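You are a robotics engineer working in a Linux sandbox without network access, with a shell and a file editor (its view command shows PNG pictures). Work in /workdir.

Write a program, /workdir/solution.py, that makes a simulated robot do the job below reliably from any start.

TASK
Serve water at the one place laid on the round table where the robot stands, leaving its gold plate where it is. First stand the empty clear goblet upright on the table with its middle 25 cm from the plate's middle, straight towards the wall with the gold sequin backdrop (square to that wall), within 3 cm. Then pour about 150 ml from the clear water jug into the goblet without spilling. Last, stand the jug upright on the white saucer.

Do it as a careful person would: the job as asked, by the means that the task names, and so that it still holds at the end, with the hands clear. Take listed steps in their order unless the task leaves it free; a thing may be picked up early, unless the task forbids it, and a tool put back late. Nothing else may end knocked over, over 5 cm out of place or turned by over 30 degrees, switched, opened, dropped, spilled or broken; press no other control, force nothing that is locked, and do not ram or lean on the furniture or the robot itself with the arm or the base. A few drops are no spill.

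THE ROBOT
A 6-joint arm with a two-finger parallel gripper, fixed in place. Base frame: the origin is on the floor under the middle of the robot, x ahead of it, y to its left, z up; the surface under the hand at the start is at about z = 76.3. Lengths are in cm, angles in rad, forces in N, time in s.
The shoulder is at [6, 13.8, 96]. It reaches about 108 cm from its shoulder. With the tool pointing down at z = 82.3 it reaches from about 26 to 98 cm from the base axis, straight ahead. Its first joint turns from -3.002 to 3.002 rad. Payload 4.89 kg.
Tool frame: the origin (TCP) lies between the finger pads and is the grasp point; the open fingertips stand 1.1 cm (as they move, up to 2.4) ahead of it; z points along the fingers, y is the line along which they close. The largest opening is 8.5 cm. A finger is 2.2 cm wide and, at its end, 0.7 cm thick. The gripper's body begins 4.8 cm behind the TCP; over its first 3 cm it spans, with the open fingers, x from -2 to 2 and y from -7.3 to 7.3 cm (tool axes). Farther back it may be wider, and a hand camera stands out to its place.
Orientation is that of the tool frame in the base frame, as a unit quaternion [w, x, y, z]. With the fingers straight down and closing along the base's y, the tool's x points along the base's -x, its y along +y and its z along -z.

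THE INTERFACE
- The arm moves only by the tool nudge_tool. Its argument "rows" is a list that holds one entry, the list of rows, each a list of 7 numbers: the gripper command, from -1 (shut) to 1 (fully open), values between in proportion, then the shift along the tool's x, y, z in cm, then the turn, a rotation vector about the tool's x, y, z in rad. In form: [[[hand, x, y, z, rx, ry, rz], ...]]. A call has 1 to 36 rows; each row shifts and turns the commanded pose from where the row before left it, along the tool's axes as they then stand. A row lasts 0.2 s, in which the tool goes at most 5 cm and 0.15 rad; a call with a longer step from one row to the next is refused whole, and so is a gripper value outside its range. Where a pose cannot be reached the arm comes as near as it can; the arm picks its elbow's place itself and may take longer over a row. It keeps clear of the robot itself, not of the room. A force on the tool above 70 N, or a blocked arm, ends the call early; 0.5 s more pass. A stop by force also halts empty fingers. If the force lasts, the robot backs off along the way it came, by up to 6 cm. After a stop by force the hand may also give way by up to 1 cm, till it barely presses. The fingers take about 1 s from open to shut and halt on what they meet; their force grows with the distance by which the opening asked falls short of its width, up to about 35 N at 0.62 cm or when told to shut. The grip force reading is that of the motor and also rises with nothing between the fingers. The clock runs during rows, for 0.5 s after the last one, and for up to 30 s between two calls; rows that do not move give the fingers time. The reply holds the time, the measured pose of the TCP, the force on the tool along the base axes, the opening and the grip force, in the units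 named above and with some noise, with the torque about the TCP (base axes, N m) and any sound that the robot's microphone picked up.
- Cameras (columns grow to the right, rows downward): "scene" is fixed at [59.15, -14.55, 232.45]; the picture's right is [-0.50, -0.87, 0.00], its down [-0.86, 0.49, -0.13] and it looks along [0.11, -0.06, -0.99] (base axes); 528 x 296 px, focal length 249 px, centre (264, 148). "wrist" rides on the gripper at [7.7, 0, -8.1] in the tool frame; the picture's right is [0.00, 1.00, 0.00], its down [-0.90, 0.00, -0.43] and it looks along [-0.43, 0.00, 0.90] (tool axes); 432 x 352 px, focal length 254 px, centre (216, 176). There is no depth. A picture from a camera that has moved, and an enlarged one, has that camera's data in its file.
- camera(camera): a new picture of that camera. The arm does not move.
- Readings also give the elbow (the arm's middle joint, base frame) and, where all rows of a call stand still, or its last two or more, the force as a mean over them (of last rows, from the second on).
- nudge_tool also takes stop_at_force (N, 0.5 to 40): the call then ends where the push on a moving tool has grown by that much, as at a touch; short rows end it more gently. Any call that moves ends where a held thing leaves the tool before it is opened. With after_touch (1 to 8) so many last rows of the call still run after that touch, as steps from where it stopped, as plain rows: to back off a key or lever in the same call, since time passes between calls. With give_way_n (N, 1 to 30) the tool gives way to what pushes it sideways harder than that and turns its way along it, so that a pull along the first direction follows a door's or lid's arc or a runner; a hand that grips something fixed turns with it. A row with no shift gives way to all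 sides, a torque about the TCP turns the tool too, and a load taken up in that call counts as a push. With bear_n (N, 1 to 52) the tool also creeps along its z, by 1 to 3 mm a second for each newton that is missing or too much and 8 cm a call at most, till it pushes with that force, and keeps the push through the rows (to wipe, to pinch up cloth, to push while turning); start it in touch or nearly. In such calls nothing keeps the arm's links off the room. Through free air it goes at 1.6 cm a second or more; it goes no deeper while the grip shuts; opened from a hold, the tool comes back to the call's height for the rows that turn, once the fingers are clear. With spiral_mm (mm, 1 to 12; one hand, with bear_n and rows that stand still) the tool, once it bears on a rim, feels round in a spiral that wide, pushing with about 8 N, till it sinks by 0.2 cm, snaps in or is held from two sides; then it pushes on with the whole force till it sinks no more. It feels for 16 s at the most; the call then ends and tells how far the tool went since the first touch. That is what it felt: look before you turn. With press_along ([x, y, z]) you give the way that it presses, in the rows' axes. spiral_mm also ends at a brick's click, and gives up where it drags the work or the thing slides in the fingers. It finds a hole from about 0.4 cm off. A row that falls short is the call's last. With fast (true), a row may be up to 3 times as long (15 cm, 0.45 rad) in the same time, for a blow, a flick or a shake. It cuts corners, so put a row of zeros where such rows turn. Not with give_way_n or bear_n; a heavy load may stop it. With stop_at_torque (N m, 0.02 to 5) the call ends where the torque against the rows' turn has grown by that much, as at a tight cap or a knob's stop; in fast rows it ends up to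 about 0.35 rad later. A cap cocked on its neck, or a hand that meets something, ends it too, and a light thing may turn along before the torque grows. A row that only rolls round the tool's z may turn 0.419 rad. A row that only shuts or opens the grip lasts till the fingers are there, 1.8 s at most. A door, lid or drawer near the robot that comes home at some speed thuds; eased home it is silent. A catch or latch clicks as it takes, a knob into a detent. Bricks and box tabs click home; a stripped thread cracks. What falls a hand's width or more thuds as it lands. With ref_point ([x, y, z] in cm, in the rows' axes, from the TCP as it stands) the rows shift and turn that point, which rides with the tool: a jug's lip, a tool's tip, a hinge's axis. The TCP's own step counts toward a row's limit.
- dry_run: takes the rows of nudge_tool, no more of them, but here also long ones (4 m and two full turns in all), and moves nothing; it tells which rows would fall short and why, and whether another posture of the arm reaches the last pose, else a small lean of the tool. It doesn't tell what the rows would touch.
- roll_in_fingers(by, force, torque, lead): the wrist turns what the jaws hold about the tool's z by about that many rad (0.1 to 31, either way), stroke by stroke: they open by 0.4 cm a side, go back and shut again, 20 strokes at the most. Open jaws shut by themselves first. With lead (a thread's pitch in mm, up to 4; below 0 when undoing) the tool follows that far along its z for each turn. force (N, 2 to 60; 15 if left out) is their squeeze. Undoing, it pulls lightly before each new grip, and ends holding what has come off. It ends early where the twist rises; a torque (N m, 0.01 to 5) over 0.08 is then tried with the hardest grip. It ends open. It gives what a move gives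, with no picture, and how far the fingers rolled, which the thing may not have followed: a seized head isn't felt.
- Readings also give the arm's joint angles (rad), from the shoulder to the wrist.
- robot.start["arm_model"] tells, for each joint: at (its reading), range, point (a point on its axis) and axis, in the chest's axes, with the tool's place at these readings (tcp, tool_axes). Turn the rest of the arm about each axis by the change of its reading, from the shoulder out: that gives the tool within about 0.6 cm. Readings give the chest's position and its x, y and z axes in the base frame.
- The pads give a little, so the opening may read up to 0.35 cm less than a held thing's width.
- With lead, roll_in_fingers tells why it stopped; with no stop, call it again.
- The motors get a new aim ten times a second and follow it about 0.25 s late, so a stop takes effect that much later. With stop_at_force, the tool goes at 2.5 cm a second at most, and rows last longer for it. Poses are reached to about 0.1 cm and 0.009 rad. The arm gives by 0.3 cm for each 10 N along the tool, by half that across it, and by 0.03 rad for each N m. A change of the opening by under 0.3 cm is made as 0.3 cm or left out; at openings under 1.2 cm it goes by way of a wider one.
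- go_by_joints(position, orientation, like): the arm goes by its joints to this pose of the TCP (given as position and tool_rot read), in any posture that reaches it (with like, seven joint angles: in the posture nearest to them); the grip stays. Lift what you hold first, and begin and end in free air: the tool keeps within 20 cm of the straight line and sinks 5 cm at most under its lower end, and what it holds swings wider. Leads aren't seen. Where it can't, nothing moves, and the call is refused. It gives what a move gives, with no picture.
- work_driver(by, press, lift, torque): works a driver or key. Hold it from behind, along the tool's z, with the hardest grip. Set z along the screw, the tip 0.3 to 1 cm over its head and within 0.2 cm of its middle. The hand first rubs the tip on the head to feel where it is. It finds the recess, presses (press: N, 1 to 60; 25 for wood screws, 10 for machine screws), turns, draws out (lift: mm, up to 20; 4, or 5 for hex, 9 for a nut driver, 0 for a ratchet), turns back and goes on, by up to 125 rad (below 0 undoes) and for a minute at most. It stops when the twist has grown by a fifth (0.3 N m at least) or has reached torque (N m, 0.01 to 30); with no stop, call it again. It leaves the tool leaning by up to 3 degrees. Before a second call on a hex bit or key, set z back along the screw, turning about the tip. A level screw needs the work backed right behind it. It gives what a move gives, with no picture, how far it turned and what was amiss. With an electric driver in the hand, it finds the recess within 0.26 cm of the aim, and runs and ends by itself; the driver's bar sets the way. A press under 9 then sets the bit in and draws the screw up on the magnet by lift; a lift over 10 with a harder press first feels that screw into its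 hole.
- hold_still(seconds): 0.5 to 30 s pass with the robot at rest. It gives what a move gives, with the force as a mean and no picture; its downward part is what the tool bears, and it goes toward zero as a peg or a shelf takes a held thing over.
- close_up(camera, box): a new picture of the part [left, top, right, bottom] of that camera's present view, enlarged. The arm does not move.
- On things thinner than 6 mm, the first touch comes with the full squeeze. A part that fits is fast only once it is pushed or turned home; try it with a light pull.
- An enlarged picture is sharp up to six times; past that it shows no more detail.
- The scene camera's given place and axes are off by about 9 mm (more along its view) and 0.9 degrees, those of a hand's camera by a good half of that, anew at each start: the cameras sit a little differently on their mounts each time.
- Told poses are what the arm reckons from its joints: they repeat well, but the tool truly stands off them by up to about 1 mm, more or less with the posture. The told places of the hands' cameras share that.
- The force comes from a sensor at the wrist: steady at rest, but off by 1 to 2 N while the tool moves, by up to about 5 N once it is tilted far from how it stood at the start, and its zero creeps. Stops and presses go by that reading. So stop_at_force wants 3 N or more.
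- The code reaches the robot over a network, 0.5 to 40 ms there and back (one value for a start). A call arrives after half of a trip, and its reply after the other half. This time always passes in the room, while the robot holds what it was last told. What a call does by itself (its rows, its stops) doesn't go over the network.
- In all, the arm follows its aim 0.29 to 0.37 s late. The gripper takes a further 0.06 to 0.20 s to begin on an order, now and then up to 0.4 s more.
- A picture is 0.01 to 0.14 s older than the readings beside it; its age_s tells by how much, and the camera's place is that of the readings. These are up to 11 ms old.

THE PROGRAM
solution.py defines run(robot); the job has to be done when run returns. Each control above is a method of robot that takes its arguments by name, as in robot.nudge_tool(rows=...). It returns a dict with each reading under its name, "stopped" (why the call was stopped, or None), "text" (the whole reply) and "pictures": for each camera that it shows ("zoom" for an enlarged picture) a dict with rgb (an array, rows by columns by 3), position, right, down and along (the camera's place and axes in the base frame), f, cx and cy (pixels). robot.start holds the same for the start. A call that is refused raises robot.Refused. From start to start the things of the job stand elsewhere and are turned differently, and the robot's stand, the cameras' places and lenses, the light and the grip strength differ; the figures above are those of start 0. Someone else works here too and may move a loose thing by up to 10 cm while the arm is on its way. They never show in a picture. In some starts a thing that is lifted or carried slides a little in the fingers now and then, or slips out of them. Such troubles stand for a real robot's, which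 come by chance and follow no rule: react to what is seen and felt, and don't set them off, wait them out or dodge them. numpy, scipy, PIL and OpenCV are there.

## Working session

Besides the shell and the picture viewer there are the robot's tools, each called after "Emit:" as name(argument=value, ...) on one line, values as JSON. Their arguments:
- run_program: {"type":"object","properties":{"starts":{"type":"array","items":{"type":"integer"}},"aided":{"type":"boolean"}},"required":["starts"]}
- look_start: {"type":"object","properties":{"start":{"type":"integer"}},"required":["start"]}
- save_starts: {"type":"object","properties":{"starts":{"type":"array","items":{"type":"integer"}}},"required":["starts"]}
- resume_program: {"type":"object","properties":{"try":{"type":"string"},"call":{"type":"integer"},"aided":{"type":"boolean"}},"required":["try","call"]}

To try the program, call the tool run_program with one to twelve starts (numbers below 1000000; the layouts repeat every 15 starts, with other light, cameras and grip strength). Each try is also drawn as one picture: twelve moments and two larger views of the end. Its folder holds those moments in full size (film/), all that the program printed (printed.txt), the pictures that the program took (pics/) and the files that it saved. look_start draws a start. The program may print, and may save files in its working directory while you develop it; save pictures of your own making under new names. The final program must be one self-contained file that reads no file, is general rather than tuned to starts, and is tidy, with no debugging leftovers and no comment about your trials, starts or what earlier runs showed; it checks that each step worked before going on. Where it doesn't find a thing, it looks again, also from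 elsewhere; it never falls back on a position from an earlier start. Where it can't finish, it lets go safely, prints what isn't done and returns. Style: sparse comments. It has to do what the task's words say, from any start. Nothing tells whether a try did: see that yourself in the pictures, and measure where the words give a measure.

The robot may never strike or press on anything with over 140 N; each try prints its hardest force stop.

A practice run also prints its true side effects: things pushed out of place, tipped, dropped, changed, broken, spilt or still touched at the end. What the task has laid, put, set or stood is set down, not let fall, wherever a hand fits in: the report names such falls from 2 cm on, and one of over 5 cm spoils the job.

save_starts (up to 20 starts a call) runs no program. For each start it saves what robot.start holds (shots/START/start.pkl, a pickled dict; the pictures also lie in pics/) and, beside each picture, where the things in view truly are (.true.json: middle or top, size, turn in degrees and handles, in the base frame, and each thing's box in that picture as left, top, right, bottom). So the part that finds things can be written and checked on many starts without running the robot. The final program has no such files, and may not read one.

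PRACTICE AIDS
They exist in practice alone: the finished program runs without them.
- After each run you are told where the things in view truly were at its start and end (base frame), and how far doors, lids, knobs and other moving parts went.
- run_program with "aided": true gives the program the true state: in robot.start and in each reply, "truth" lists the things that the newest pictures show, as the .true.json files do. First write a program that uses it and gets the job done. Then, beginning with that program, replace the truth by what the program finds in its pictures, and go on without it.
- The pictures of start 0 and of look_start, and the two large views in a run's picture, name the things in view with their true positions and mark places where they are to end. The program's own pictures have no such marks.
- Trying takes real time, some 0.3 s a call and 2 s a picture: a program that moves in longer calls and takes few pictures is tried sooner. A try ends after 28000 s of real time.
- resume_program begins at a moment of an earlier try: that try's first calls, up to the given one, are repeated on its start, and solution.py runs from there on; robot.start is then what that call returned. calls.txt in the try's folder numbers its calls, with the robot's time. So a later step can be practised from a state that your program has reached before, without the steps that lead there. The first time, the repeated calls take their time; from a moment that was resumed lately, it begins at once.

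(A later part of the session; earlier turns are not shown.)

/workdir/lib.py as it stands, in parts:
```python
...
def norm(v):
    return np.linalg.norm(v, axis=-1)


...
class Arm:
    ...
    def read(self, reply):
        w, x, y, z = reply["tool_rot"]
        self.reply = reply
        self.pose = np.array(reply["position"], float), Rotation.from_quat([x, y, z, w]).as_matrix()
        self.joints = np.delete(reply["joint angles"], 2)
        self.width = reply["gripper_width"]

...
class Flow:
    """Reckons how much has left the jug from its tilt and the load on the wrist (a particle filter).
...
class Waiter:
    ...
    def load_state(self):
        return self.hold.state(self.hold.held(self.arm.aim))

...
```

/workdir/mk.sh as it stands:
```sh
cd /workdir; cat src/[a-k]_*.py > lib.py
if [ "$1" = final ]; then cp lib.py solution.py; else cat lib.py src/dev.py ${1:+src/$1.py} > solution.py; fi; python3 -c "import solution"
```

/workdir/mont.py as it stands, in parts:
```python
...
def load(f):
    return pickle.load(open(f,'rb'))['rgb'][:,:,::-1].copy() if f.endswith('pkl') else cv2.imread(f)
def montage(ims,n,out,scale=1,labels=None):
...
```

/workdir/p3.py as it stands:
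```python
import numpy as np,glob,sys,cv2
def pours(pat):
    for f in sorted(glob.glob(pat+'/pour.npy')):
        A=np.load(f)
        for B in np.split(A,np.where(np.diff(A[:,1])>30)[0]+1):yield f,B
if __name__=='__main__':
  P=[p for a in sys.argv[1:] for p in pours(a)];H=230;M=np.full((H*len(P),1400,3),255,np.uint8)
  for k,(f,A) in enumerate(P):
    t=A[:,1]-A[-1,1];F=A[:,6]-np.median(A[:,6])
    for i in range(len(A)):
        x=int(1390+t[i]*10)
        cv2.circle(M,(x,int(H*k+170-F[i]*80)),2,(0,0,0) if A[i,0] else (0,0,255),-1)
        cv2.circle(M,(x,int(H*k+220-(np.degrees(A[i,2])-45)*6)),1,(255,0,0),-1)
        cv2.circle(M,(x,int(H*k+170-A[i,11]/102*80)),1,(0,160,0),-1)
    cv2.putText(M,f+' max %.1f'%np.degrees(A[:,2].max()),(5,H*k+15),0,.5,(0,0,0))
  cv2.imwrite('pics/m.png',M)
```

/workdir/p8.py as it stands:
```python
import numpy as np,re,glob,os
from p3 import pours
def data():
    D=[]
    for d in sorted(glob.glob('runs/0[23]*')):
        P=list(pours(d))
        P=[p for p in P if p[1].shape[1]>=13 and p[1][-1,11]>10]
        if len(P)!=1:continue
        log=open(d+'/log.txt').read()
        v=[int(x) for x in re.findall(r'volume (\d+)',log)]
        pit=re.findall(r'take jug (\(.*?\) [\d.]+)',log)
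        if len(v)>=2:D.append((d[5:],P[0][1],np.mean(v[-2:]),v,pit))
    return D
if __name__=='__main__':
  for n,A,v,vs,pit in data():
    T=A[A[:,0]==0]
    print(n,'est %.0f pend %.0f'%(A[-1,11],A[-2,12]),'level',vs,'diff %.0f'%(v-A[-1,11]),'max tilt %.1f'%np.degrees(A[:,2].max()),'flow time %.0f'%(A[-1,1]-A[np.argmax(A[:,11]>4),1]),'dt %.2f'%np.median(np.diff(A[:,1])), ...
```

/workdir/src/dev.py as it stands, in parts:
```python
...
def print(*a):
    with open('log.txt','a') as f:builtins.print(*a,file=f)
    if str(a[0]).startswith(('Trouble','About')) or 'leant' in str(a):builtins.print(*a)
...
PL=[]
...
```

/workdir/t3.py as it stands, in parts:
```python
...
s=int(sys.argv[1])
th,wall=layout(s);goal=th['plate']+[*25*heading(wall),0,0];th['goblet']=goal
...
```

View /workdir/pics/m.png

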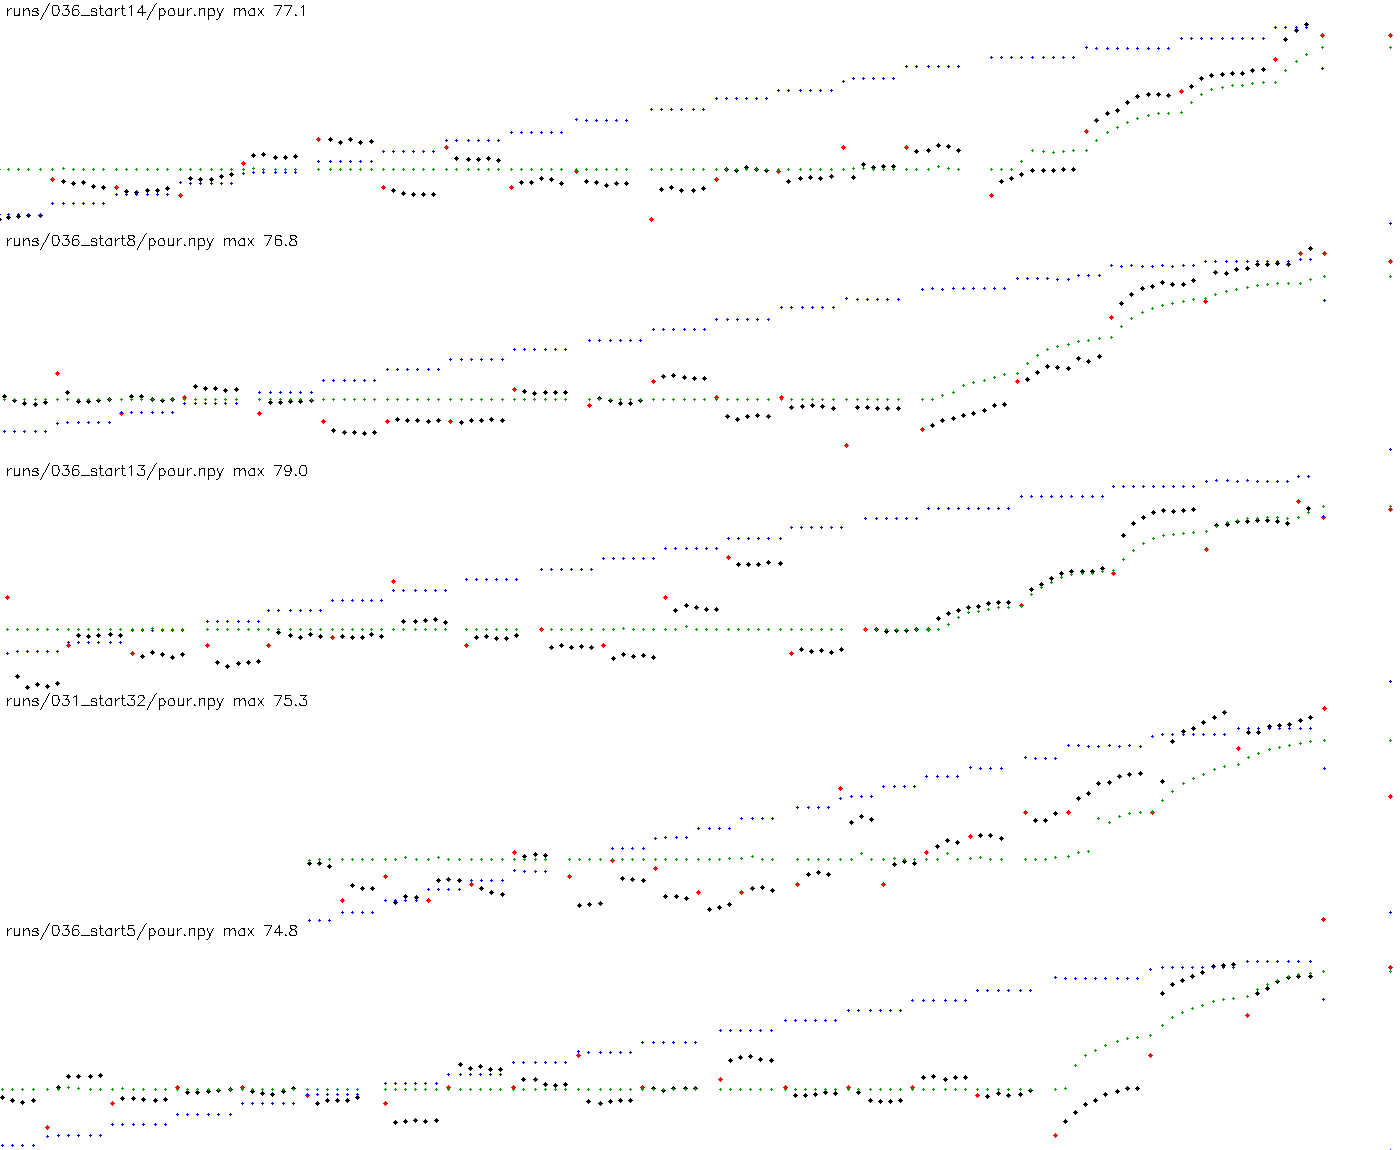

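```bash
cd /workdir && cat src/d_arm.py && nproc && cat > p9.py <<'E'
import numpy as np
from p8 import data
np.set_printoptions(precision=2,suppress=True,linewidth=200)
D=data()
def steps(A):
    i=np.where(A[:,0]==0)[0]
    return [A[a:b] for a,b in zip(i,list(i[1:])+[len(A)])]
# offsets in the dry phase
R=[];SL=[]
for n,A,v,vs,pit in D:
    S=[s for s in steps(A) if len(s)>=3 and s[0,2]<A[:,2].max()-.14]
    if len(S)<8:continue
    X=np.array([[s[-1,2],*s[2:,4:10].mean(0)] for s in S]);X[:,1:4]*=102;X[:,4:]*=1000
    c=np.polyfit(X[:,0],X[:,1:],1);r=X[:,1:]-(X[:,:1]*c[0]+c[1]);R.append(r);SL.append(c[0])
    print(n,len(S),'sd',r.std(0),'slope',c[0,:3])
for lag in (1,2,3):print(lag,[round(np.corrcoef(np.concatenate([r[lag:,k] for r in R]),np.concatenate([r[:-lag,k] for r in R]))[0,1],2) for k in range(6)])
print(np.corrcoef(np.vstack(R).T));print(np.vstack(R).std(0),np.std(SL,0),np.mean(SL,0))
E
python3 p9.py
```

```text
# ---------------------------------------------------------------- moving

JOINT_STEP = np.array([0.03, 0.03, 0.04, 0.06, 0.07, 0.14])


class Arm:
    """Moves the tool along given poses and keeps the newest readings."""

    def __init__(self, robot):
        self.robot = robot
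        self.opening = FULL_OPENING
        self.read(robot.start)
        self.aim = self.pose

    def read(self, reply):
        w, x, y, z = reply["tool_rot"]
        self.reply = reply
        self.pose = np.array(reply["position"], float), Rotation.from_quat([x, y, z, w]).as_matrix()
        self.joints = np.delete(reply["joint angles"], 2)
        self.width = reply["gripper_width"]

    def send(self, poses, **options):
        """One row for each pose. Returns whether a touch that was asked for ended the move."""
        hand = 2 * self.opening / FULL_OPENING - 1
        for first in range(0, len(poses), 36):
            rows = []
            for pose in poses[first:first + 36]:
                shift, turn = compose(inverse(self.aim), pose)
                rows.append([float(v) for v in (hand, *shift, *rotvec(turn))])
                self.aim = pose
            self.read(self.robot.nudge_tool(rows=[rows], **options))
            stopped = self.reply["stopped"]
            shift, turn = compose(inverse(self.aim), self.pose)
            if stopped or (first + 36 >= len(poses) and (norm(shift) > 1.5 or norm(rotvec(turn)) > 0.12)):
                self.aim = self.pose
                if stopped and "as was asked" in stopped:
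                    return True
                raise Trouble(stopped or "the arm fell short of its aim")
        return False

    def trace(self, poses, speed, **options):
        """Follows closely spaced poses at speed (cm a row), easing in and out."""
        places = np.array([pose[0] for pose in poses])
        axes = np.array([pose[1] for pose in poses])
        turns = rotvec(axes[:-1].transpose(0, 2, 1) @ axes[1:])
        costs = np.maximum(norm(np.diff(places, axis=0)), 32 * norm(turns)) / speed + 1e-9
        count = int(np.ceil(costs.sum())) + 2
        pace = np.minimum(np.minimum(np.arange(count), np.arange(count)[::-1]) + 1, 3)
        marks = np.interp(np.cumsum(pace) / pace.sum() * costs.sum(), np.cumsum([0, *costs]), range(len(poses)))
        rows = []
        for mark in marks:
            i = min(int(mark), len(turns) - 1)
            share = mark - i
            rows.append((places[i] + share * (places[i + 1] - places[i]), axes[i] @ rotation(share * turns[i])))
        return self.send(rows, **options)

    def line(self, pose, speed=2.0, **options):
        return self.trace([self.aim, pose], speed, **options)

    def shift(self, by, speed=1.0, **options):
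        return self.line((self.aim[0] + by, self.aim[1]), speed, **options)

    def grip(self, opening):
        self.opening = opening
        self.send([self.aim] * 3)

    def rest(self, seconds=0.5):
        """Waits, and returns the mean force."""
        self.read(self.robot.hold_still(seconds=seconds))
        return np.array(self.reply["mean force"])

    def travel(self, goal, things):
        """Takes the empty hand to the joint angles goal, clear of all things."""
        def free(q):
            margin = min(room, *(gap + 0.25 * norm((q - end) / JOINT_STEP) for end, gap in ends))
            return clearance(q, things) > margin

        def bent(q):
            return abs(q[4]) > 0.25

        ends = [(q, clearance(q, things) - 0.3) for q in (self.joints, goal)]
        for room, detour in ((4, 0.7), (3, 1.2), (2, 1.2)):
            low = np.maximum(np.minimum(self.joints, goal) - detour, JOINT_LOW)
            high = np.minimum(np.maximum(self.joints, goal) + detour, JOINT_HIGH)
            way = find_way(self.joints, goal, free, low, high, JOINT_STEP, 1500, may_turn=bent)
            if way:
                break
        else:
            raise Trouble("there is no free way for the arm")
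        # A straight wrist leaves the posture open, so those stretches are crossed by the joints.
        for number, (is_bent, stretch) in enumerate(groupby(along(way, JOINT_STEP / 2), bent)):
            if is_bent:
                stretch = list(stretch)
                if number:
                    self.swing(stretch[0])
                self.trace([self.aim] + [tool_pose(q) for q in stretch], 3.5)
        self.rest()
        if np.abs(self.joints - goal).max() > 0.15:
            raise Trouble("the arm did not reach its posture")

    def swing(self, q):
        position, axes = tool_pose(q)
        try:
            self.read(self.robot.go_by_joints(position=position.tolist(), like=np.insert(q, 2, 0).tolist(),
                                              orientation=np.roll(Rotation.from_matrix(axes).as_quat(), 1).tolist()))
        except self.robot.Refused as refusal:
            raise Trouble(str(refusal)) from refusal
        self.aim = self.pose
        if self.reply["stopped"] or np.abs(self.joints - q).max() > 0.15:
            raise Trouble(self.reply["stopped"] or "the arm did not reach its posture")


2
027_start15 14 sd [23.14 22.5  24.17 22.33 26.18 32.83] slope [-68.19  29.19 -54.85]
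028_start15 13 sd [22.95 19.45 30.17 32.08 28.37 42.87] slope [78.06 15.05 -7.98]
028_start17 14 sd [ 9.46 11.53 16.25 18.56 15.49 12.18] slope [  75.51  -91.04 -217.44]
028_start18 14 sd [21.62 23.59 24.03 42.46 20.5  37.49] slope [-128.3   153.49   47.5 ]
028_start19 13 sd [19.89 10.94 17.88 21.4  21.28 26.81] slope [-83.96 -20.35 -45.88]
028_start20 15 sd [12.94 14.76 19.18 13.05 28.63 19.21] slope [-123.64   55.36   23.66]
028_start21 15 sd [22.31 25.2  17.28 26.48 16.49 35.64] slope [  54.61 -224.62  -99.13]
028_start23 12 sd [16.41 16.89 19.19 23.38 25.33 25.19] slope [-294.46   68.25  -99.9 ]
028_start24 12 sd [17.38 14.4  15.98 23.88 15.58 26.91] slope [  25.06  104.27 -103.44]
028_start28 14 sd [17.34 13.52 19.82 26.86 23.5  30.6 ] slope [ 132.63 -347.81 -185.85]
028_start29 12 sd [24.   26.05 26.28 25.86 23.66 34.41] slope [  87.15 -158.81   56.03]
028_start4 14 sd [19.44 30.27 22.95 26.29 25.37 39.31] slope [ 63.29  10.38 119.76]
029_start16 13 sd [28.19 24.09 38.78 33.92 49.7  39.82] slope [  39.21    4.93 -162.24]
029_start4 13 sd [23.67 19.41 24.18 27.86 28.9  26.9 ] slope [104.8   -6.98 -65.26]
029_start9 14 sd [17.99 26.57 14.75 21.97 18.99 37.06] slope [ 31.63 104.79 376.91]
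030_start30 14 sd [29.43 22.67 32.92 39.95 33.37 30.77] slope [-26.09  13.89 -65.64]
030_start31 14 sd [16.98 15.1  23.29 18.59 26.92 20.16] slope [ 40.51  41.39 270.47]
030_start33 11 sd [23.71 16.03 31.78 46.21 39.01 30.95] slope [-143.4   -52.9   -83.36]
030_start34 12 sd [ 7.72 19.39 17.11 26.4  16.79 31.15] slope [-151.41   -9.37   70.28]
030_start35 14 sd [37.52 39.22 33.12 32.97 53.25 56.5 ] slope [ 67.73  63.67 150.29]
030_start36 14 sd [10.52 15.81 15.03 15.71 17.56 19.9 ] slope [-331.41 -119.26  -69.68]
030_start40 14 sd [21.98 13.05 11.45 24.47 18.31 28.61] slope [ 11.01 135.21 -92.23]
030_start41 15 sd [11.67 17.27 13.58 16.56 17.11 23.35] slope [-92.02 129.57 150.1 ]
030_start43 12 sd [15.63 22.51 29.26 37.56 21.31 27.18] slope [-140.06 -117.18  -72.97]
031_start20 14 sd [11.76 20.93 11.08 26.67 14.33 22.26] slope [-85.4    0.59  11.25]
031_start32 13 sd [27.57 24.12 26.66 18.87 36.29 35.54] slope [-112.03  -58.57  113.64]
031_start35 14 sd [47.83 38.15 39.96 35.   50.76 44.34] slope [148.91 182.43 156.4 ]
031_start37 13 sd [ 9.12 17.03 14.78 21.33 16.48 20.4 ] slope [  60.79   52.32 -131.58]
031_start38 13 sd [22.72 18.26 17.57 13.34 20.58 22.11] slope [ -6.02 -28.22 -46.64]
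031_start39 13 sd [28.72 29.71 41.89 56.5  23.02 31.3 ] slope [-69.38 -56.23 -11.39]
031_start42 13 sd [18.53  8.81  9.08 15.81 15.46 26.45] slope [ 10.84 -99.01  59.42]
031_start44 15 sd [22.14 21.54 23.91 39.98 19.57 30.68] slope [-46.4  117.25 -40.31]
031_start45 14 sd [10.03  9.23 11.26 12.69 13.88 17.09] slope [ 58.03 -66.4   24.93]
031_start46 14 sd [24.93 24.27 37.34 21.25 36.15 38.3 ] slope [-31.13 -37.52 -17.01]
031_start49 14 sd [47.46 48.78 26.24 38.72 29.95 61.4 ] slope [ -22.83  128.91 -102.25]
031_start52 15 sd [13.44 15.89 13.64 19.76 25.19 21.81] slope [ -96.62 -294.79  -95.31]
032_start42 14 sd [21.63 11.93 14.95 29.72 15.83 23.97] slope [  18.37 -120.32  225.63]
033_start12 14 sd [16.45 29.08 20.26 33.07 17.72 27.05] slope [-93.8  -75.05 -12.05]
033_start2 15 sd [37.84 23.92 29.41 20.18 53.58 34.85] slope [-90.84 113.71 168.99]
033_start3 13 sd [14.3  14.37 14.06 13.99 22.23 19.51] slope [ 38.85  99.38 192.06]
033_start9 13 sd [ 9.2  25.21 28.42 37.05 11.94 10.03] slope [ 47.27 -51.09 177.43]
036_start1 15 sd [21.63 22.97 23.01 20.43 30.52 21.21] slope [-66.9  -83.65  23.02]
036_start11 14 sd [29.46 22.79 19.47 22.25 22.49 35.05] slope [  13.73 -207.11   98.63]
036_start13 15 sd [28.08 23.32 29.63 44.05 24.4  37.25] slope [-330.58  -39.08  125.81]
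036_start14 14 sd [24.38 20.72 21.68 18.17 30.17 25.08] slope [100.43  59.83  57.8 ]
036_start4 14 sd [21.76 22.7  24.11 35.6  25.55 26.56] slope [21.17 57.31 40.99]
036_start5 13 sd [29.41 34.62 19.67 28.2  31.87 49.49] slope [-46.14  79.73  12.19]
036_start6 14 sd [21.27 18.9  21.74 27.86 31.68 35.35] slope [-28.03   5.25  10.59]
036_start7 13 sd [18.92 21.35 11.2  14.04  9.17 24.66] slope [-32.12  25.31 188.44]
036_start8 14 sd [22.46 24.82 17.54 30.47 23.69 34.57] slope [-31.29  78.6  -13.54]
1 [np.float64(-0.04), np.float64(-0.1), np.float64(-0.08), np.float64(-0.05), np.float64(-0.08), np.float64(-0.11)]
2 [np.float64(-0.28), np.float64(-0.1), np.float64(-0.18), np.float64(-0.15), np.float64(-0.22), np.float64(-0.13)]
3 [np.float64(-0.14), np.float64(-0.19), np.float64(-0.13), np.float64(-0.2), np.float64(-0.1), np.float64(-0.19)]
[[ 1.    0.01 -0.12 -0.06  0.51 -0.49]
 [ 0.01  1.    0.04 -0.57  0.08 -0.39]
 [-0.12  0.04  1.    0.58  0.26 -0.02]
 [-0.06 -0.57  0.58  1.    0.12  0.25]
 [ 0.51  0.08  0.26  0.12  1.   -0.34]
 [-0.49 -0.39 -0.02  0.25 -0.34  1.  ]]
[23.23 22.87 23.47 28.38 27.33 31.86] [105.13 111.46 121.58 649.62 859.46 230.42] [-28.86  -8.71  21.13 -11.08  -7.49  56.29]
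```

```bash
cd /workdir && grep -n "watch_load\|pour" runs/036_start14/log.txt | head -20; ls runs/036_start14 | head -100 | tr '\n' ' '; cat mont.py
```

```text
16:[48 t=69] watch_load goblet w 7.87 F [-3.14, 0.32, -4.01] slide [0. 0. 0.] [0. 0.] tilt 0.2 roll -0.1 ERR [0.06 0.03 0.02] tilt 0 0 yaw 121
31:[76 t=112] watch_load goblet w 7.84 F [-3.47, 0.58, -4.17] slide [0. 0. 0.] [0. 0.] tilt 0.0 roll -0.1 ERR [-0.01 -0.01  0.  ] tilt 0 0 yaw 117
34:[78 t=115] watch_load goblet w 7.84 F [-3.46, 0.51, -3.54] slide [0. 0. 0.] [0. 0.] tilt 0.0 roll -0.1 ERR [-0.    0.01  0.09] tilt 0 0 yaw 117
52:[129 t=202] watch_load jug w 1.43 F [-2.12, -0.36, -12.51] slide [0.02 0.05 0.23] [1.4 1.8] tilt 41.5 roll -0.3 ERR [ 0.08  0.22 -0.1 ] tilt 41 42 yaw -1
57:[133 t=214] watch_load jug w 1.43 F [-2.87, 0.23, -16.06] slide [0.01 0.01 0.43] [1.3 2.1] tilt 46.0 roll 1.9 ERR [ 0.2  -0.22 -0.23] tilt 46 46 yaw 1
61:[139 t=218] watch_load jug w 1.43 F [-2.26, -0.28, -16.31] slide [ 0.02 -0.01  0.53] [1.4 1.8] tilt 45.4 roll -0.1 ERR [ 0.24 -0.29 -0.28] tilt 45 46 yaw 0
63:[142 t=232] watch_load jug w 1.43 F [-2.71, -0.11, -14.57] slide [ 0.02 -0.01  0.56] [1.  1.4] tilt 39.4 roll 0.2 ERR [ 0.41  0.03 -0.3 ] tilt 39 41 yaw 1
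75:[169 t=279] watch_load goblet w 7.69 F [-2.47, 0.42, -4.19] slide [0. 0. 0.] [0. 0.] tilt -0.0 roll 0.1 ERR [ 0.01 -0.01 -0.02] tilt 0 0 yaw 78
78:[171 t=282] watch_load goblet w 7.69 F [-2.95, -0.26, -4.25] slide [0. 0. 0.] [0. 0.] tilt -0.0 roll 0.1 ERR [-0.   -0.02  0.02] tilt 0 0 yaw 78
89:[200 t=334] watch_load jug w 1.43 F [-2.62, -0.06, -14.65] slide [-0.04  0.04  0.32] [3.  0.7] tilt 40.9 roll -2.7 ERR [ 0.31  0.18 -0.19] tilt 41 42 yaw -3
92:[204 t=346] watch_load jug w 1.43 F [0.11, 0.48, -14.97] slide [0.03 0.06 0.14] [2.7 1.7] tilt 47.1 roll -0.9 ERR [ 0.22 -0.29 -0.24] tilt 47 48 yaw -2
96:[209 t=348] watch_load jug w 1.43 F [0.65, 0.16, -15.2] slide [0.05 0.06 0.12] [2.8 1.7] tilt 46.3 roll 0.2 ERR [ 0.16 -0.25 -0.19] tilt 46 47 yaw -1
104:[248 t=386] watch_load jug w 1.43 F [0.49, 0.18, -15.04] slide [0.05 0.06 0.12] [2.3 1.7] tilt 54.6 roll -0.0 ERR [ 0.08 -0.28 -0.23] tilt 55 55 yaw -3
111:[280 t=420] watch_load jug w 1.43 F [0.67, 0.57, -15.38] slide [0.05 0.06 0.12] [1.8 1.7] tilt 63.4 roll 0.1 ERR [ 0.01 -0.25 -0.32] tilt 63 64 yaw -3
118:[312 t=453] watch_load jug w 1.43 F [0.5, 0.9, -14.93] slide [0.05 0.06 0.12] [1.2 1.7] tilt 72.2 roll 0.1 ERR [ 0.07 -0.25 -0.38] tilt 72 73 yaw -5
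125:[348 t=496] watch_load jug w 1.43 F [0.46, 1.07, -13.61] slide [0.08 0.06 0.13] [2.8 1.8] tilt 46.2 roll -0.1 ERR [ 0.13 -0.27 -0.2 ] tilt 46 47 yaw -2
126:[348 t=496] pour served 156 max tilt 78.3
129:[351 t=502] watch_load jug w 1.43 F [0.0, 0.41, -14.57] slide [0.05 0.07 0.12] [3.2 1.9] tilt 42.3 roll -0.1 ERR [ 0.21 -0.25 -0.23] tilt 42 43 yaw -1
132:[356 t=505] watch_load jug w 1.43 F [0.08, 0.39, -14.59] slide [0.04 0.07 0.12] [3.4 1.9] tilt 42.3 roll -0.0 ERR [ 0.21 -0.25 -0.23] tilt 42 43 yaw -1
134:[359 t=510] watch_load jug w 1.43 F [-0.46, 0.43, -14.67] slide [0.06 0.07 0.09] [3.2 2.1] tilt 40.6 roll 0.3 ERR [ 0.28 -0.32 -0.21] tilt 41 41 yaw -1
calls.txt film film.png log.txt pics pour.npy printed.txt solution.py v005_wrist_survey-.pkl v008_wrist_survey-.pkl v011_wrist_survey-.pkl v012_scene_survey-.pkl v015_wrist_inspect-plate.pkl v016_scene_inspect-plate.pkl v019_wrist_inspect-goblet.pkl v020_scene_inspect-goblet.pkl v023_wrist_seen_in_place-goblet.pkl v024_scene_seen_in_place-goblet.pkl v030_wrist_inspect-plate.pkl v031_scene_inspect-plate.pkl v034_wrist_inspect-goblet.pkl v035_scene_inspect-goblet.pkl v040_wrist_seen_in_place-goblet.pkl v041_scene_seen_in_place-goblet.pkl v043_wrist_seen_in_place-goblet.pkl v044_scene_seen_in_place-goblet.pkl v058_wrist_inspect-plate.pkl v059_scene_inspect-plate.pkl v062_wrist_inspect-goblet.pkl v063_scene_inspect-goblet.pkl v068_wrist_seen_in_place-goblet.pkl v069_scene_seen_in_place-goblet.pkl v071_wrist_seen_in_place-goblet.pkl v072_scene_seen_in_place-goblet.pkl v084_wrist_inspect-goblet.pkl v085_scene_inspect-goblet.pkl v088_wrist_inspect-saucer.pkl v089_scene_inspect-saucer.pkl v092_wrist_inspect-jug.pkl v093_scene_inspect-jug.pkl v098_wrist_seen_in_place-jug.pkl v099_scene_seen_in_place-jug.pkl v103_wrist_inspect-plate.pkl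 v104_scene_inspect-plate.pkl v107_wrist_inspect-goblet.pkl v108_scene_inspect-goblet.pkl v111_wrist_inspect-saucer.pkl v112_scene_inspect-saucer.pkl v115_wrist_inspect-jug.pkl v116_scene_inspect-jug.pkl v120_wrist_seen_in_place-jug.pkl v121_scene_seen_in_place-jug.pkl v123_wrist_seen_in_place-jug.pkl v124_scene_seen_in_place-jug.pkl v129_scene_watch_load-jug.pkl v133_scene_watch_load-jug.pkl v134_wrist_seen_in_place-goblet.pkl v135_scene_seen_in_place-goblet.pkl v139_scene_watch_load-jug.pkl v142_scene_watch_load-jug.pkl v151_wrist_inspect-plate.pkl v152_scene_inspect-plate.pkl v155_wrist_inspect-goblet.pkl v156_scene_inspect-goblet.pkl v161_wrist_seen_in_place-goblet.pkl v162_scene_seen_in_place-goblet.pkl v164_wrist_seen_in_place-goblet.pkl v165_scene_seen_in_place-goblet.pkl v177_wrist_inspect-goblet.pkl v178_scene_inspect-goblet.pkl v181_wrist_inspect-saucer.pkl v182_scene_inspect-saucer.pkl v185_wrist_inspect-jug.pkl v186_scene_inspect-jug.pkl v191_wrist_seen_in_place-jug.pkl v192_scene_seen_in_place-jug.pkl v194_wrist_seen_in_place-jug.pkl v195_scene_seen_in_place-jug.pkl v200_scene_watch_load-jug.pkl v204_scene_watch_load-jug.pkl v205_wrist_seen_in_place-goblet.pkl v206_scene_seen_in_place-goblet.pkl v209_scene_watch_load-jug.pkl v210_wrist_seen_in_place-goblet.pkl v211_scene_seen_in_place-goblet.pkl v248_scene_watch_load-jug.pkl v280_scene_watch_load-jug.pkl v312_scene_watch_load-jug.pkl v348_scene_watch_load-jug.pkl v351_scene_watch_load-jug.pkl v352_wrist_seen_in_place-saucer.pkl v353_scene_seen_in_place-saucer.pkl v356_scene_watch_load-jug.pkl v359_scene_watch_load-jug.pkl v368_wrist_inspect-jug.pkl v369_scene_inspect-jug.pkl v372_wrist_inspect-saucer.pkl v373_scene_inspect-saucer.pkl v377_wrist_seen_in_place-jug.pkl v378_scene_seen_in_place-jug.pkl import sys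,glob,pickle,cv2,numpy as np,os
def load(f):
    return pickle.load(open(f,'rb'))['rgb'][:,:,::-1].copy() if f.endswith('pkl') else cv2.imread(f)
def montage(ims,n,out,scale=1,labels=None):
    h=max(i.shape[0] for i in ims);w=max(i.shape[1] for i in ims)
    M=np.zeros((h*((len(ims)+n-1)//n),w*n,3),np.uint8)
    for k,i in enumerate(ims):
        i=np.ascontiguousarray(i)
        if labels: cv2.putText(i,labels[k],(3,13),0,.45,(0,0,255),1)
        M[k//n*h:k//n*h+i.shape[0],k%n*w:k%n*w+i.shape[1]]=i
    if scale!=1: M=cv2.resize(M,None,fx=scale,fy=scale,interpolation=cv2.INTER_CUBIC if scale>1 else cv2.INTER_AREA)
    cv2.imwrite(out,M)
if __name__=='__main__':
    fs=sys.argv[3:]
    montage([load(f) for f in fs],int(sys.argv[1]),'pics/m.png',float(sys.argv[2]),[f.replace('runs/','').replace('pics/','')[:-4] for f in fs])
```

```bash
cd /workdir && python3 - <<'E'
import glob,re
from mont import *
fs=[]
for d in sorted(glob.glob('runs/036_*'))[:9]:
    log=open(d+'/log.txt').read()
    m=re.search(r'\[(\d+) t=\d+\] pour served',log)
    if not m:continue
    n=int(m.group(1))
    c=[f for f in sorted(glob.glob(d+'/v*_wrist_seen_in_place-goblet.pkl')) if int(f.split('/v')[1][:3])<n]
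    fs.append(c[-1])
montage([load(f) for f in fs],4,'pics/m.png',.9,[f[5:22] for f in fs])
E
```

```text
(no output)
```

View /workdir/pics/m.png

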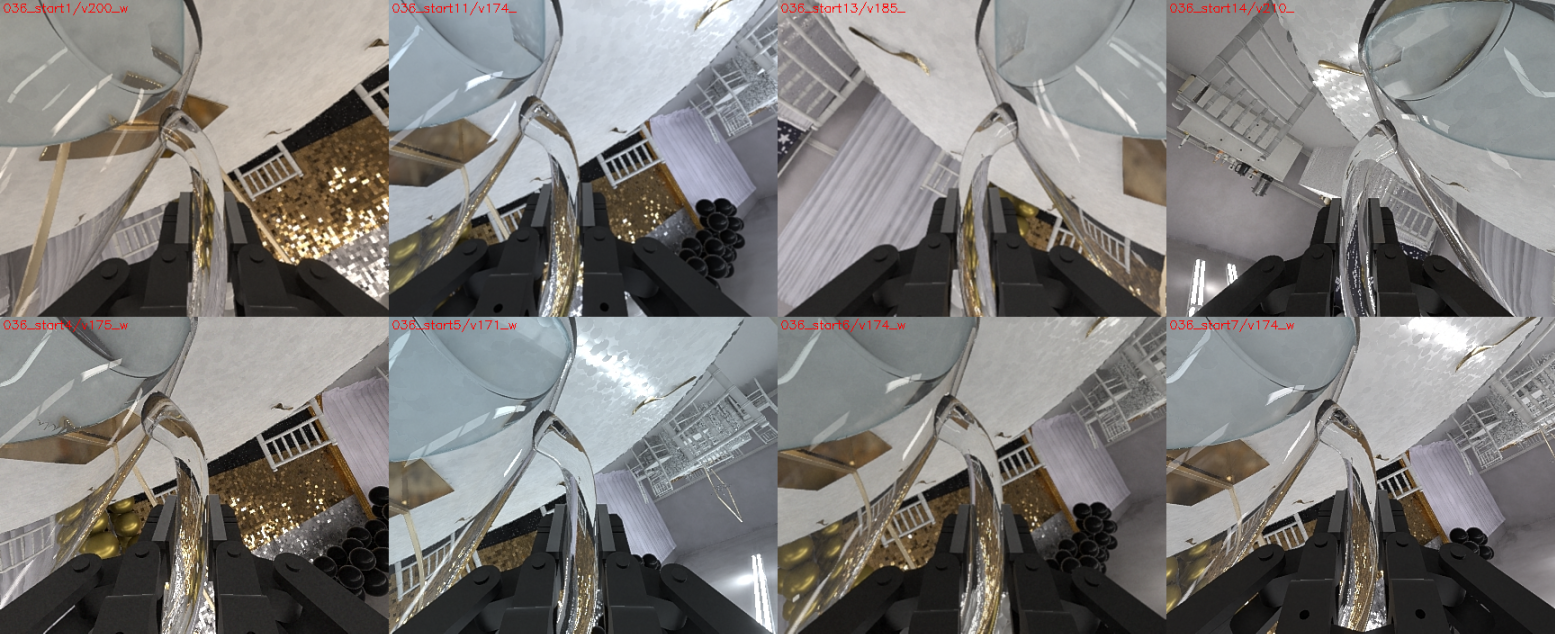

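```bash
cd /workdir && cat > p10.py <<'E'
import numpy as np,itertools,sys
from p8 import data
from scipy.special import logsumexp
np.set_printoptions(precision=2,suppress=True,linewidth=200)
D=data()
def gone(A,th0,G,tau,lead,p=1,curve=0):
    # th0: array
    t=A[:,1].copy();th=A[:,2].copy()
    i=np.where(A[:,0]==0)[0]
    for a,b in zip(i,list(i[1:])+[len(A)]):th[a:b]=th[a+1:b].mean() if b>a+1 else th[a]
    t[i]-=lead
    g=np.zeros_like(th0);out=[]
    for k in range(len(A)):
        if k:
            ab=np.maximum(G*(th[k-1]-th0)-g,0);dt=t[k]-t[k-1]
            if p==1:g=g+ab*(1-np.exp(-dt/tau))
            else:
                x=np.maximum(ab/30,1e-9);g=g+ab-30*np.maximum(x**(1-p)+(p-1)*dt/tau,1e-12)**(1/(1-p))
        out.append(g)
    return np.array(out)
def prep(A,off=24,creep=1.25,noise=1.8,slope=60,walk=0):
    w=A[:,0]==1;t=A[w,1]-A[0,1];st=np.cumsum(A[:,0]==0)[w];F=102*A[w,4:7]
    C=1e6+creep**2*np.minimum.outer(t,t)+off**2*(st[:,None]==st)+noise**2*np.eye(len(t))+slope**2*np.outer(A[w,2],A[w,2])+walk**2*np.minimum.outer(st,st)
    for k in range(1,len(t)):
        if st[k]==st[k-1]:
            j=max(np.linalg.norm((F[k]-F[k-1])[:2])*1.3-8,abs(F[k,2]-F[k-1,2]-4)-14,0)
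            if j>0:
                m=(st==st[k])&(np.arange(len(t))<k);C=C+j**2*np.outer(m,m)
    L=np.linalg.cholesky(C)
    return w,np.linalg.inv(L),F[:,2]-F[0,2],np.log(np.diag(L)).sum()
def infer(A,P,G,tau,lead,p=1):
    w,W,z,ld=P
    th0=A[:,2].max()-np.linspace(0.03,.16,131)
    g=gone(A,th0,G,tau,lead,p)
    ll=-.5*((W@(z[:,None]-g[w]))**2).sum(0)-ld
    return ll,g[-1]
def ev(PP,*a):
    R=[];L=0;L2=0;S=[]
    for (n,A,v,_,_),P in zip(D,PP):
        ll,g=infer(A,P,*a);L+=logsumexp(ll);L2+=logsumexp(ll-.5*((g-v)/8)**2)
        p=np.exp(ll-logsumexp(ll));m=p@g;R.append(v-m);S.append((p@(g-m)**2)**.5)
    R=np.array(R);return L,L2,R,np.mean(S)
def show(tag,r):print(tag,'L %.1f L2 %.1f mean %.1f sd %.1f min %.0f max %.0f post %.1f'%(r[0],r[1],r[2].mean(),r[2].std(),r[2].min(),r[2].max(),r[3]),flush=True)
if __name__=='__main__':
  PP=[prep(d[1]) for d in D]
  for a in [(1720,3.4,0),(1720,3.4,.3),(1720,3.4,.6),(1720,3,.3),(1720,2.6,.3),(1720,4,.3),(1600,3.4,.3),(1850,3.4,.3),(1720,3.4,.3,1.5),(1720,3.4,.3,1.25),(1720,3.4,.3,.75)]:show(a,ev(PP,*a))
  for k in [dict(walk=42,off=0),dict(creep=1),dict(creep=1.6),dict(creep=2),dict(noise=1.5),dict(noise=2.1),dict(slope=0),dict(slope=150)]:
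    show(k,ev([prep(d[1],**k) for d in D],1720,3.4,.3))
E
python3 p10.py
```

```text
(1720, 3.4, 0) L -8533.6 L2 -8580.1 mean -6.1 sd 10.2 min -28 max 24 post 7.3
(1720, 3.4, 0.3) L -8491.8 L2 -8549.4 mean -9.7 sd 10.4 min -33 max 21 post 7.7
(1720, 3.4, 0.6) L -8521.0 L2 -8591.7 mean -12.9 sd 10.6 min -38 max 16 post 8.3
(1720, 3, 0.3) L -8511.4 L2 -8574.1 mean -10.8 sd 10.4 min -35 max 18 post 7.6
(1720, 2.6, 0.3) L -8567.0 L2 -8636.3 mean -12.0 sd 10.5 min -38 max 15 post 7.6
(1720, 4, 0.3) L -8496.5 L2 -8548.5 mean -8.3 sd 10.4 min -31 max 25 post 7.9
(1600, 3.4, 0.3) L -8506.6 L2 -8544.2 mean -1.9 sd 10.3 min -27 max 28 post 7.8
(1850, 3.4, 0.3) L -8522.0 L2 -8626.5 mean -17.9 sd 10.4 min -40 max 12 post 7.8
(1720, 3.4, 0.3, 1.5) L -8588.4 L2 -8657.7 mean -12.8 sd 10.7 min -39 max 13 post 8.4
(1720, 3.4, 0.3, 1.25) L -8517.0 L2 -8580.6 mean -11.4 sd 10.4 min -37 max 17 post 8.1
(1720, 3.4, 0.3, 0.75) L -8517.2 L2 -8570.5 mean -7.9 sd 10.5 min -30 max 24 post 7.3
{'walk': 42, 'off': 0} L -8667.7 L2 -8723.5 mean -9.6 sd 10.0 min -33 max 22 post 8.2
{'creep': 1} L -8520.0 L2 -8579.3 mean -9.7 sd 10.3 min -32 max 22 post 6.9
{'creep': 1.6} L -8501.0 L2 -8557.0 mean -9.8 sd 10.5 min -34 max 19 post 8.9
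{'creep': 2} L -8563.4 L2 -8618.7 mean -9.9 sd 10.7 min -36 max 18 post 10.4
{'noise': 1.5} L -8480.9 L2 -8538.6 mean -9.5 sd 10.3 min -33 max 21 post 7.2
{'noise': 2.1} L -8572.1 L2 -8630.0 mean -9.9 sd 10.5 min -34 max 21 post 8.2
{'slope': 0} L -8619.5 L2 -8687.2 mean -10.2 sd 12.8 min -50 max 19 post 7.5
{'slope': 150} L -8480.6 L2 -8537.0 mean -9.7 sd 10.0 min -31 max 22 post 7.8
```

```bash
cd /workdir && cat > src/x12.py <<'E'
_fw=Flow.weighed
def fw(s,t,v):
    _fw(s,t,v);w=W[0]
    if w.load_state()[4]>np.radians(65.5):
        P=w.arm.robot.r.camera(camera='wrist')['pictures']['wrist']
        cv2.imwrite('w%03d.png'%(len(PL)-1),P['rgb'][:,:,::-1])
Flow.weighed=fw
E
sh mk.sh x12; cat src/e_view.py; python3 - <<'E'
from p10 import *
PP=[prep(d[1],noise=1.6,slope=130) for d in D]
for lead in (-.2,0,.2,.4):
  for G in (1520,1580,1640,1700,1760):show((G,lead),ev(PP,G,3.5,lead))
E
```

```text
# ---------------------------------------------------------------- pictures

class View:
    """A picture. Its camera's mount (shift and turn against the told pose) is shared with other views."""

    def __init__(self, picture, camera, mounts):
        self.camera, self.mounts = camera, mounts
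        self.told = (np.array(picture["position"], float),
                     np.column_stack([picture[axis] for axis in ("right", "down", "along")]))
        self.focal, self.centre = picture["f"], np.array([picture["cx"], picture["cy"]]) - 0.5
        rgb = cv2.GaussianBlur(np.float32(picture["rgb"]), (0, 0), 0.6)
        self.size = np.array(rgb.shape[1::-1])
        self.light = np.log(rgb.mean(axis=2) + 25)
        warmth = (rgb[..., 0] - rgb[..., 2]) / (rgb[..., 0] + rgb[..., 2] + 30)
        pale = (np.abs(warmth) < 0.11) & (self.light >= np.median(self.light))
        self.warmth = warmth - (np.median(warmth[pale]) if pale.any() else 0)
        self.gold = np.clip((self.warmth - 0.04) / 0.1, 0, 1)

    def pose(self):
        mount = self.mounts[self.camera]
        return compose(self.told, (mount[:3], rotation(mount[3:])))

    def project(self, points):
        local = apply(inverse(self.pose()), points)
        return self.centre + self.focal * local[..., :2] / np.maximum(local[..., 2:], 0.1)

    def rays(self, pixels):
        flat = (pixels - self.centre) / self.focal
        return np.concatenate([flat, np.ones_like(flat[..., :1])], axis=-1) @ self.pose()[1].T

    def scale(self, point):
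        """Pixels to the cm at that point."""
        return self.focal / norm(point - self.told[0])

    def shows(self, points):
        pixels = self.project(points)
        return np.all((pixels > 2) & (pixels < self.size - 3), axis=-1)

    def sample(self, layer, points):
        return pick(layer, self.project(points))


def pick(layer, pixels):
    """The layer's values at a grid of pixels; NaN outside it."""
    return cv2.remap(layer, np.float32(pixels), None, cv2.INTER_LINEAR, borderValue=np.nan)


def level_grid(centre, reach, step, height):
    offsets = step * np.arange(-round(reach / step), round(reach / step) + 1)
    x, y = np.meshgrid(centre[0] + offsets, centre[1] + offsets)
    return np.dstack([x, y, np.full_like(x, TABLE + height)])


def stand_pattern():
    """Points on and beside the gold stand, weighted so that a perfect match sums to 1."""
    def grid(xs, ys):
        return np.array([[x, y, 0.5] for x in xs for y in ys])

    base = grid(np.linspace(-14.3, 14.3, 7), np.linspace(-9.8, 9.8, 6))
    around = np.vstack([grid([-17, 17], np.linspace(-10, 10, 6)), grid(np.linspace(-14, 14, 8), [-12.5, 12.5])])
    bars = np.vstack([np.linspace(FRAME_CORNERS[i], FRAME_CORNERS[j], 14)[2:] for i, j in ((2, 1), (3, 4))])
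    beside = np.vstack([bars + offset for offset in ([3, 3, 0], [-3, -3, 0], [3, -3, 0], [-3, 3, 0])])
    parts = (base, 0.6), (around, -0.6), (bars, 0.4), (beside, -0.4)
    return np.vstack([p for p, _ in parts]), np.concatenate([np.full(len(p), w / len(p)) for p, w in parts])


def match_stand(views, centre, reach, step, yaws):
    """The best match and place of the stand that carries the chandelier."""
    places = level_grid(centre, reach, step, 0)
    gold = np.max([np.nan_to_num(view.sample(view.gold, places)) for view in views], axis=0)
    places = places[(cv2.GaussianBlur(gold, (0, 0), 7 / step) > 0.25) & (norm(places[..., :2]) > 70)][:4000]
    points, weights = stand_pattern()
    best = 0.0, None
    for yaw in yaws if len(places) else ():
        spots = places[:, None] + points @ rz(yaw).T
        match = np.mean([np.nan_to_num(view.sample(view.gold, spots)) @ weights for view in views], axis=0)
        if match.max() > best[0]:
            best = match.max(), np.array([*places[match.argmax(), :2], yaw, 0])
    return best


def longest_edge(view, rise):
    """The rays along the longest straight crest of a vertical gradient."""
    crest = (rise > 0.15) & (rise >= np.roll(rise, 1, axis=0)) & (rise > np.roll(rise, -1, axis=0))
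    rays = view.rays(np.argwhere(crest)[:, ::-1])
    if len(rays) < 10:
        return rays
    normals = np.cross(*RANDOM.choice(rays, (2, 3000)))
    near = np.abs(normals @ rays.T) * view.focal < 1.2 * norm(normals)[:, None]
    return rays[near[near.sum(axis=1).argmax()]]


def match_backdrop(view):
    """The bearing square to the wall whose gold band the view shows, from the band's two edges, or None."""
    rise = np.gradient(cv2.GaussianBlur(view.gold, (0, 0), 1.0), axis=0)
    top, bottom = longest_edge(view, rise), longest_edge(view, -rise)
    if min(len(top), len(bottom)) < 60 or top[:, 2].mean() < 0:
        return None
    along = np.cross(*(np.linalg.svd(edge, full_matrices=False)[2][-1] for edge in (top, bottom)))
    if norm(along) < 0.1 or abs(along[2]) > 0.06 * norm(along):
        return None
    square = np.cross(along, UP)
    return bearing(square * (square @ top.mean(axis=0)))


(1520, -0.2) L -8477.7 L2 -8531.9 mean 9.3 sd 9.9 min -12 max 41 post 6.6
(1580, -0.2) L -8492.7 L2 -8534.7 mean 5.5 sd 9.9 min -16 max 37 post 6.7
(1640, -0.2) L -8521.7 L2 -8558.9 mean 1.8 sd 9.9 min -19 max 33 post 6.8
(1700, -0.2) L -8564.2 L2 -8602.5 mean -1.7 sd 9.9 min -23 max 28 post 7.0
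(1760, -0.2) L -8619.4 L2 -8664.4 mean -4.9 sd 10.2 min -28 max 24 post 7.2
(1520, 0) L -8468.4 L2 -8514.4 mean 7.1 sd 9.9 min -15 max 39 post 7.0
(1580, 0) L -8464.0 L2 -8501.3 mean 3.2 sd 9.9 min -19 max 35 post 6.9
(1640, 0) L -8472.6 L2 -8508.9 mean -0.7 sd 9.9 min -22 max 31 post 6.9
(1700, 0) L -8493.9 L2 -8535.5 mean -4.5 sd 9.9 min -25 max 27 post 7.0
(1760, 0) L -8527.6 L2 -8579.9 mean -8.0 sd 10.0 min -30 max 22 post 7.2
(1520, 0.2) L -8488.3 L2 -8529.2 mean 4.9 sd 10.1 min -18 max 35 post 7.4
(1580, 0.2) L -8467.5 L2 -8503.0 mean 1.0 sd 10.0 min -21 max 32 post 7.3
(1640, 0.2) L -8458.5 L2 -8496.4 mean -3.0 sd 10.0 min -25 max 29 post 7.3
(1700, 0.2) L -8461.3 L2 -8508.4 mean -6.9 sd 10.0 min -28 max 25 post 7.3
(1760, 0.2) L -8475.7 L2 -8537.7 mean -10.7 sd 10.0 min -31 max 21 post 7.3
(1520, 0.4) L -8533.2 L2 -8571.9 mean 2.7 sd 10.3 min -20 max 31 post 7.9
(1580, 0.4) L -8498.7 L2 -8535.0 mean -1.3 sd 10.2 min -24 max 28 post 7.8
(1640, 0.4) L -8475.0 L2 -8516.7 mean -5.2 sd 10.1 min -27 max 25 post 7.7
(1700, 0.4) L -8462.1 L2 -8516.3 mean -9.1 sd 10.1 min -31 max 22 post 7.6
(1760, 0.4) L -8459.8 L2 -8532.7 mean -13.0 sd 10.1 min -34 max 18 post 7.6
```

Emit:
run_program(starts=[14,8,5], aided=true)

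```text
start 14: the program ran to its end; ended at 333 s after 291 calls; force stops 0; side effects: none; picture: runs/037_start14/film.png
truly, at the start (base frame, cm): goblet middle [48.0, -72.0, 83.7], turned 180.0 degrees; front round table top [45.0, -100.0, 76.3], turned 180.0 degrees; water jug middle [65.0, -60.4, 86.8], turned -90.0 degrees; saucer top [65.6, -36.9, 76.9], turned 91.0 degrees; saucer middle [65.6, -36.9, 77.3], turned 91.0 degrees
truly, at the end (base frame, cm): goblet middle [34.6, -67.3, 83.7], turned 178.0 degrees; front round table top [45.0, -100.0, 76.3], turned 180.0 degrees; water jug middle [64.7, -39.1, 88.1], turned -114.0 degrees; saucer middle [65.6, -36.8, 77.3], turned 90.0 degrees
truly, parts that move: flat-topped stand chandelier turns from -35 (shut) to 35 (open) degrees: 0 at the start, 0 to 0 on the way, 0 at the end
About 139 ml served.

start 8: the program ran to its end; ended at 347 s after 298 calls; force stops 0; side effects: none; picture: runs/037_start8/film.png
truly, at the start (base frame, cm): goblet middle [77.8, -17.0, 83.7], turned -135.0 degrees; front round table top [95.5, -38.9, 76.3], turned -135.0 degrees; water jug middle [81.6, 3.3, 86.8], turned -45.0 degrees; saucer top [67.5, 21.6, 76.9], turned -128.0 degrees; charger plate middle [43.5, -8.7, 77.2], turned -135.0 degrees
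truly, at the end (base frame, cm): goblet middle [62.2, -26.2, 83.7], turned -132.0 degrees; front round table top [95.5, -38.9, 76.3], turned -135.0 degrees; water jug middle [66.1, 19.6, 88.1], turned -112.0 degrees; charger plate middle [43.5, -8.7, 77.2], turned -135.0 degrees
truly, parts that move: flat-topped stand chandelier turns from -35 (shut) to 35 (open) degrees: 0 at the start, 0 to 0 on the way, 0 at the end
About 152 ml served.

start 5: the program ran to its end; ended at 336 s after 289 calls; force stops 0; side effects: none; picture: runs/037_start5/film.png
truly, at the start (base frame, cm): goblet middle [43.0, -72.0, 83.7], turned 180.0 degrees; front round table top [40.0, -100.0, 76.3], turned 180.0 degrees; water jug middle [68.7, -49.4, 86.8], turned 104.0 degrees; saucer top [50.5, -34.1, 76.9], turned -95.0 degrees
truly, at the end (base frame, cm): goblet middle [22.9, -70.9, 83.7], turned 173.0 degrees; front round table top [40.0, -100.0, 76.3], turned 180.0 degrees; water jug middle [52.6, -33.0, 88.0], turned 27.0 degrees
truly, parts that move: flat-topped stand chandelier turns from -35 (shut) to 35 (open) degrees: 0 at the start, 0 to 0 on the way, 0 at the end
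About 150 ml served.
```

```bash
cd /workdir && python3 - <<'E'
import glob,re
from mont import *
fs=[]
for d in sorted(glob.glob('runs/037_*')):
    c=sorted(glob.glob(d+'/w*.png'));print(len(c))
    fs+=[c[0],c[len(c)//3],c[2*len(c)//3],c[-1]]
montage([load(f) for f in fs],4,'pics/m.png',.9,[f[5:22] for f in fs])
E
python3 p8.py | tail -3
```

```text
45
43
46
037_start14 est 156 pend 0 level [132, 146] diff -17 max tilt 75.0 flow time 37 dt 1.00 ['(1, 0) 0.6']
037_start5 est 151 pend 0 level [156, 144] diff -1 max tilt 74.3 flow time 38 dt 1.10 ['(-1, 3) 0.8']
037_start8 est 153 pend 0 level [150, 154] diff -1 max tilt 75.8 flow time 37 dt 1.10 ['(1, 3) 0.6']
```

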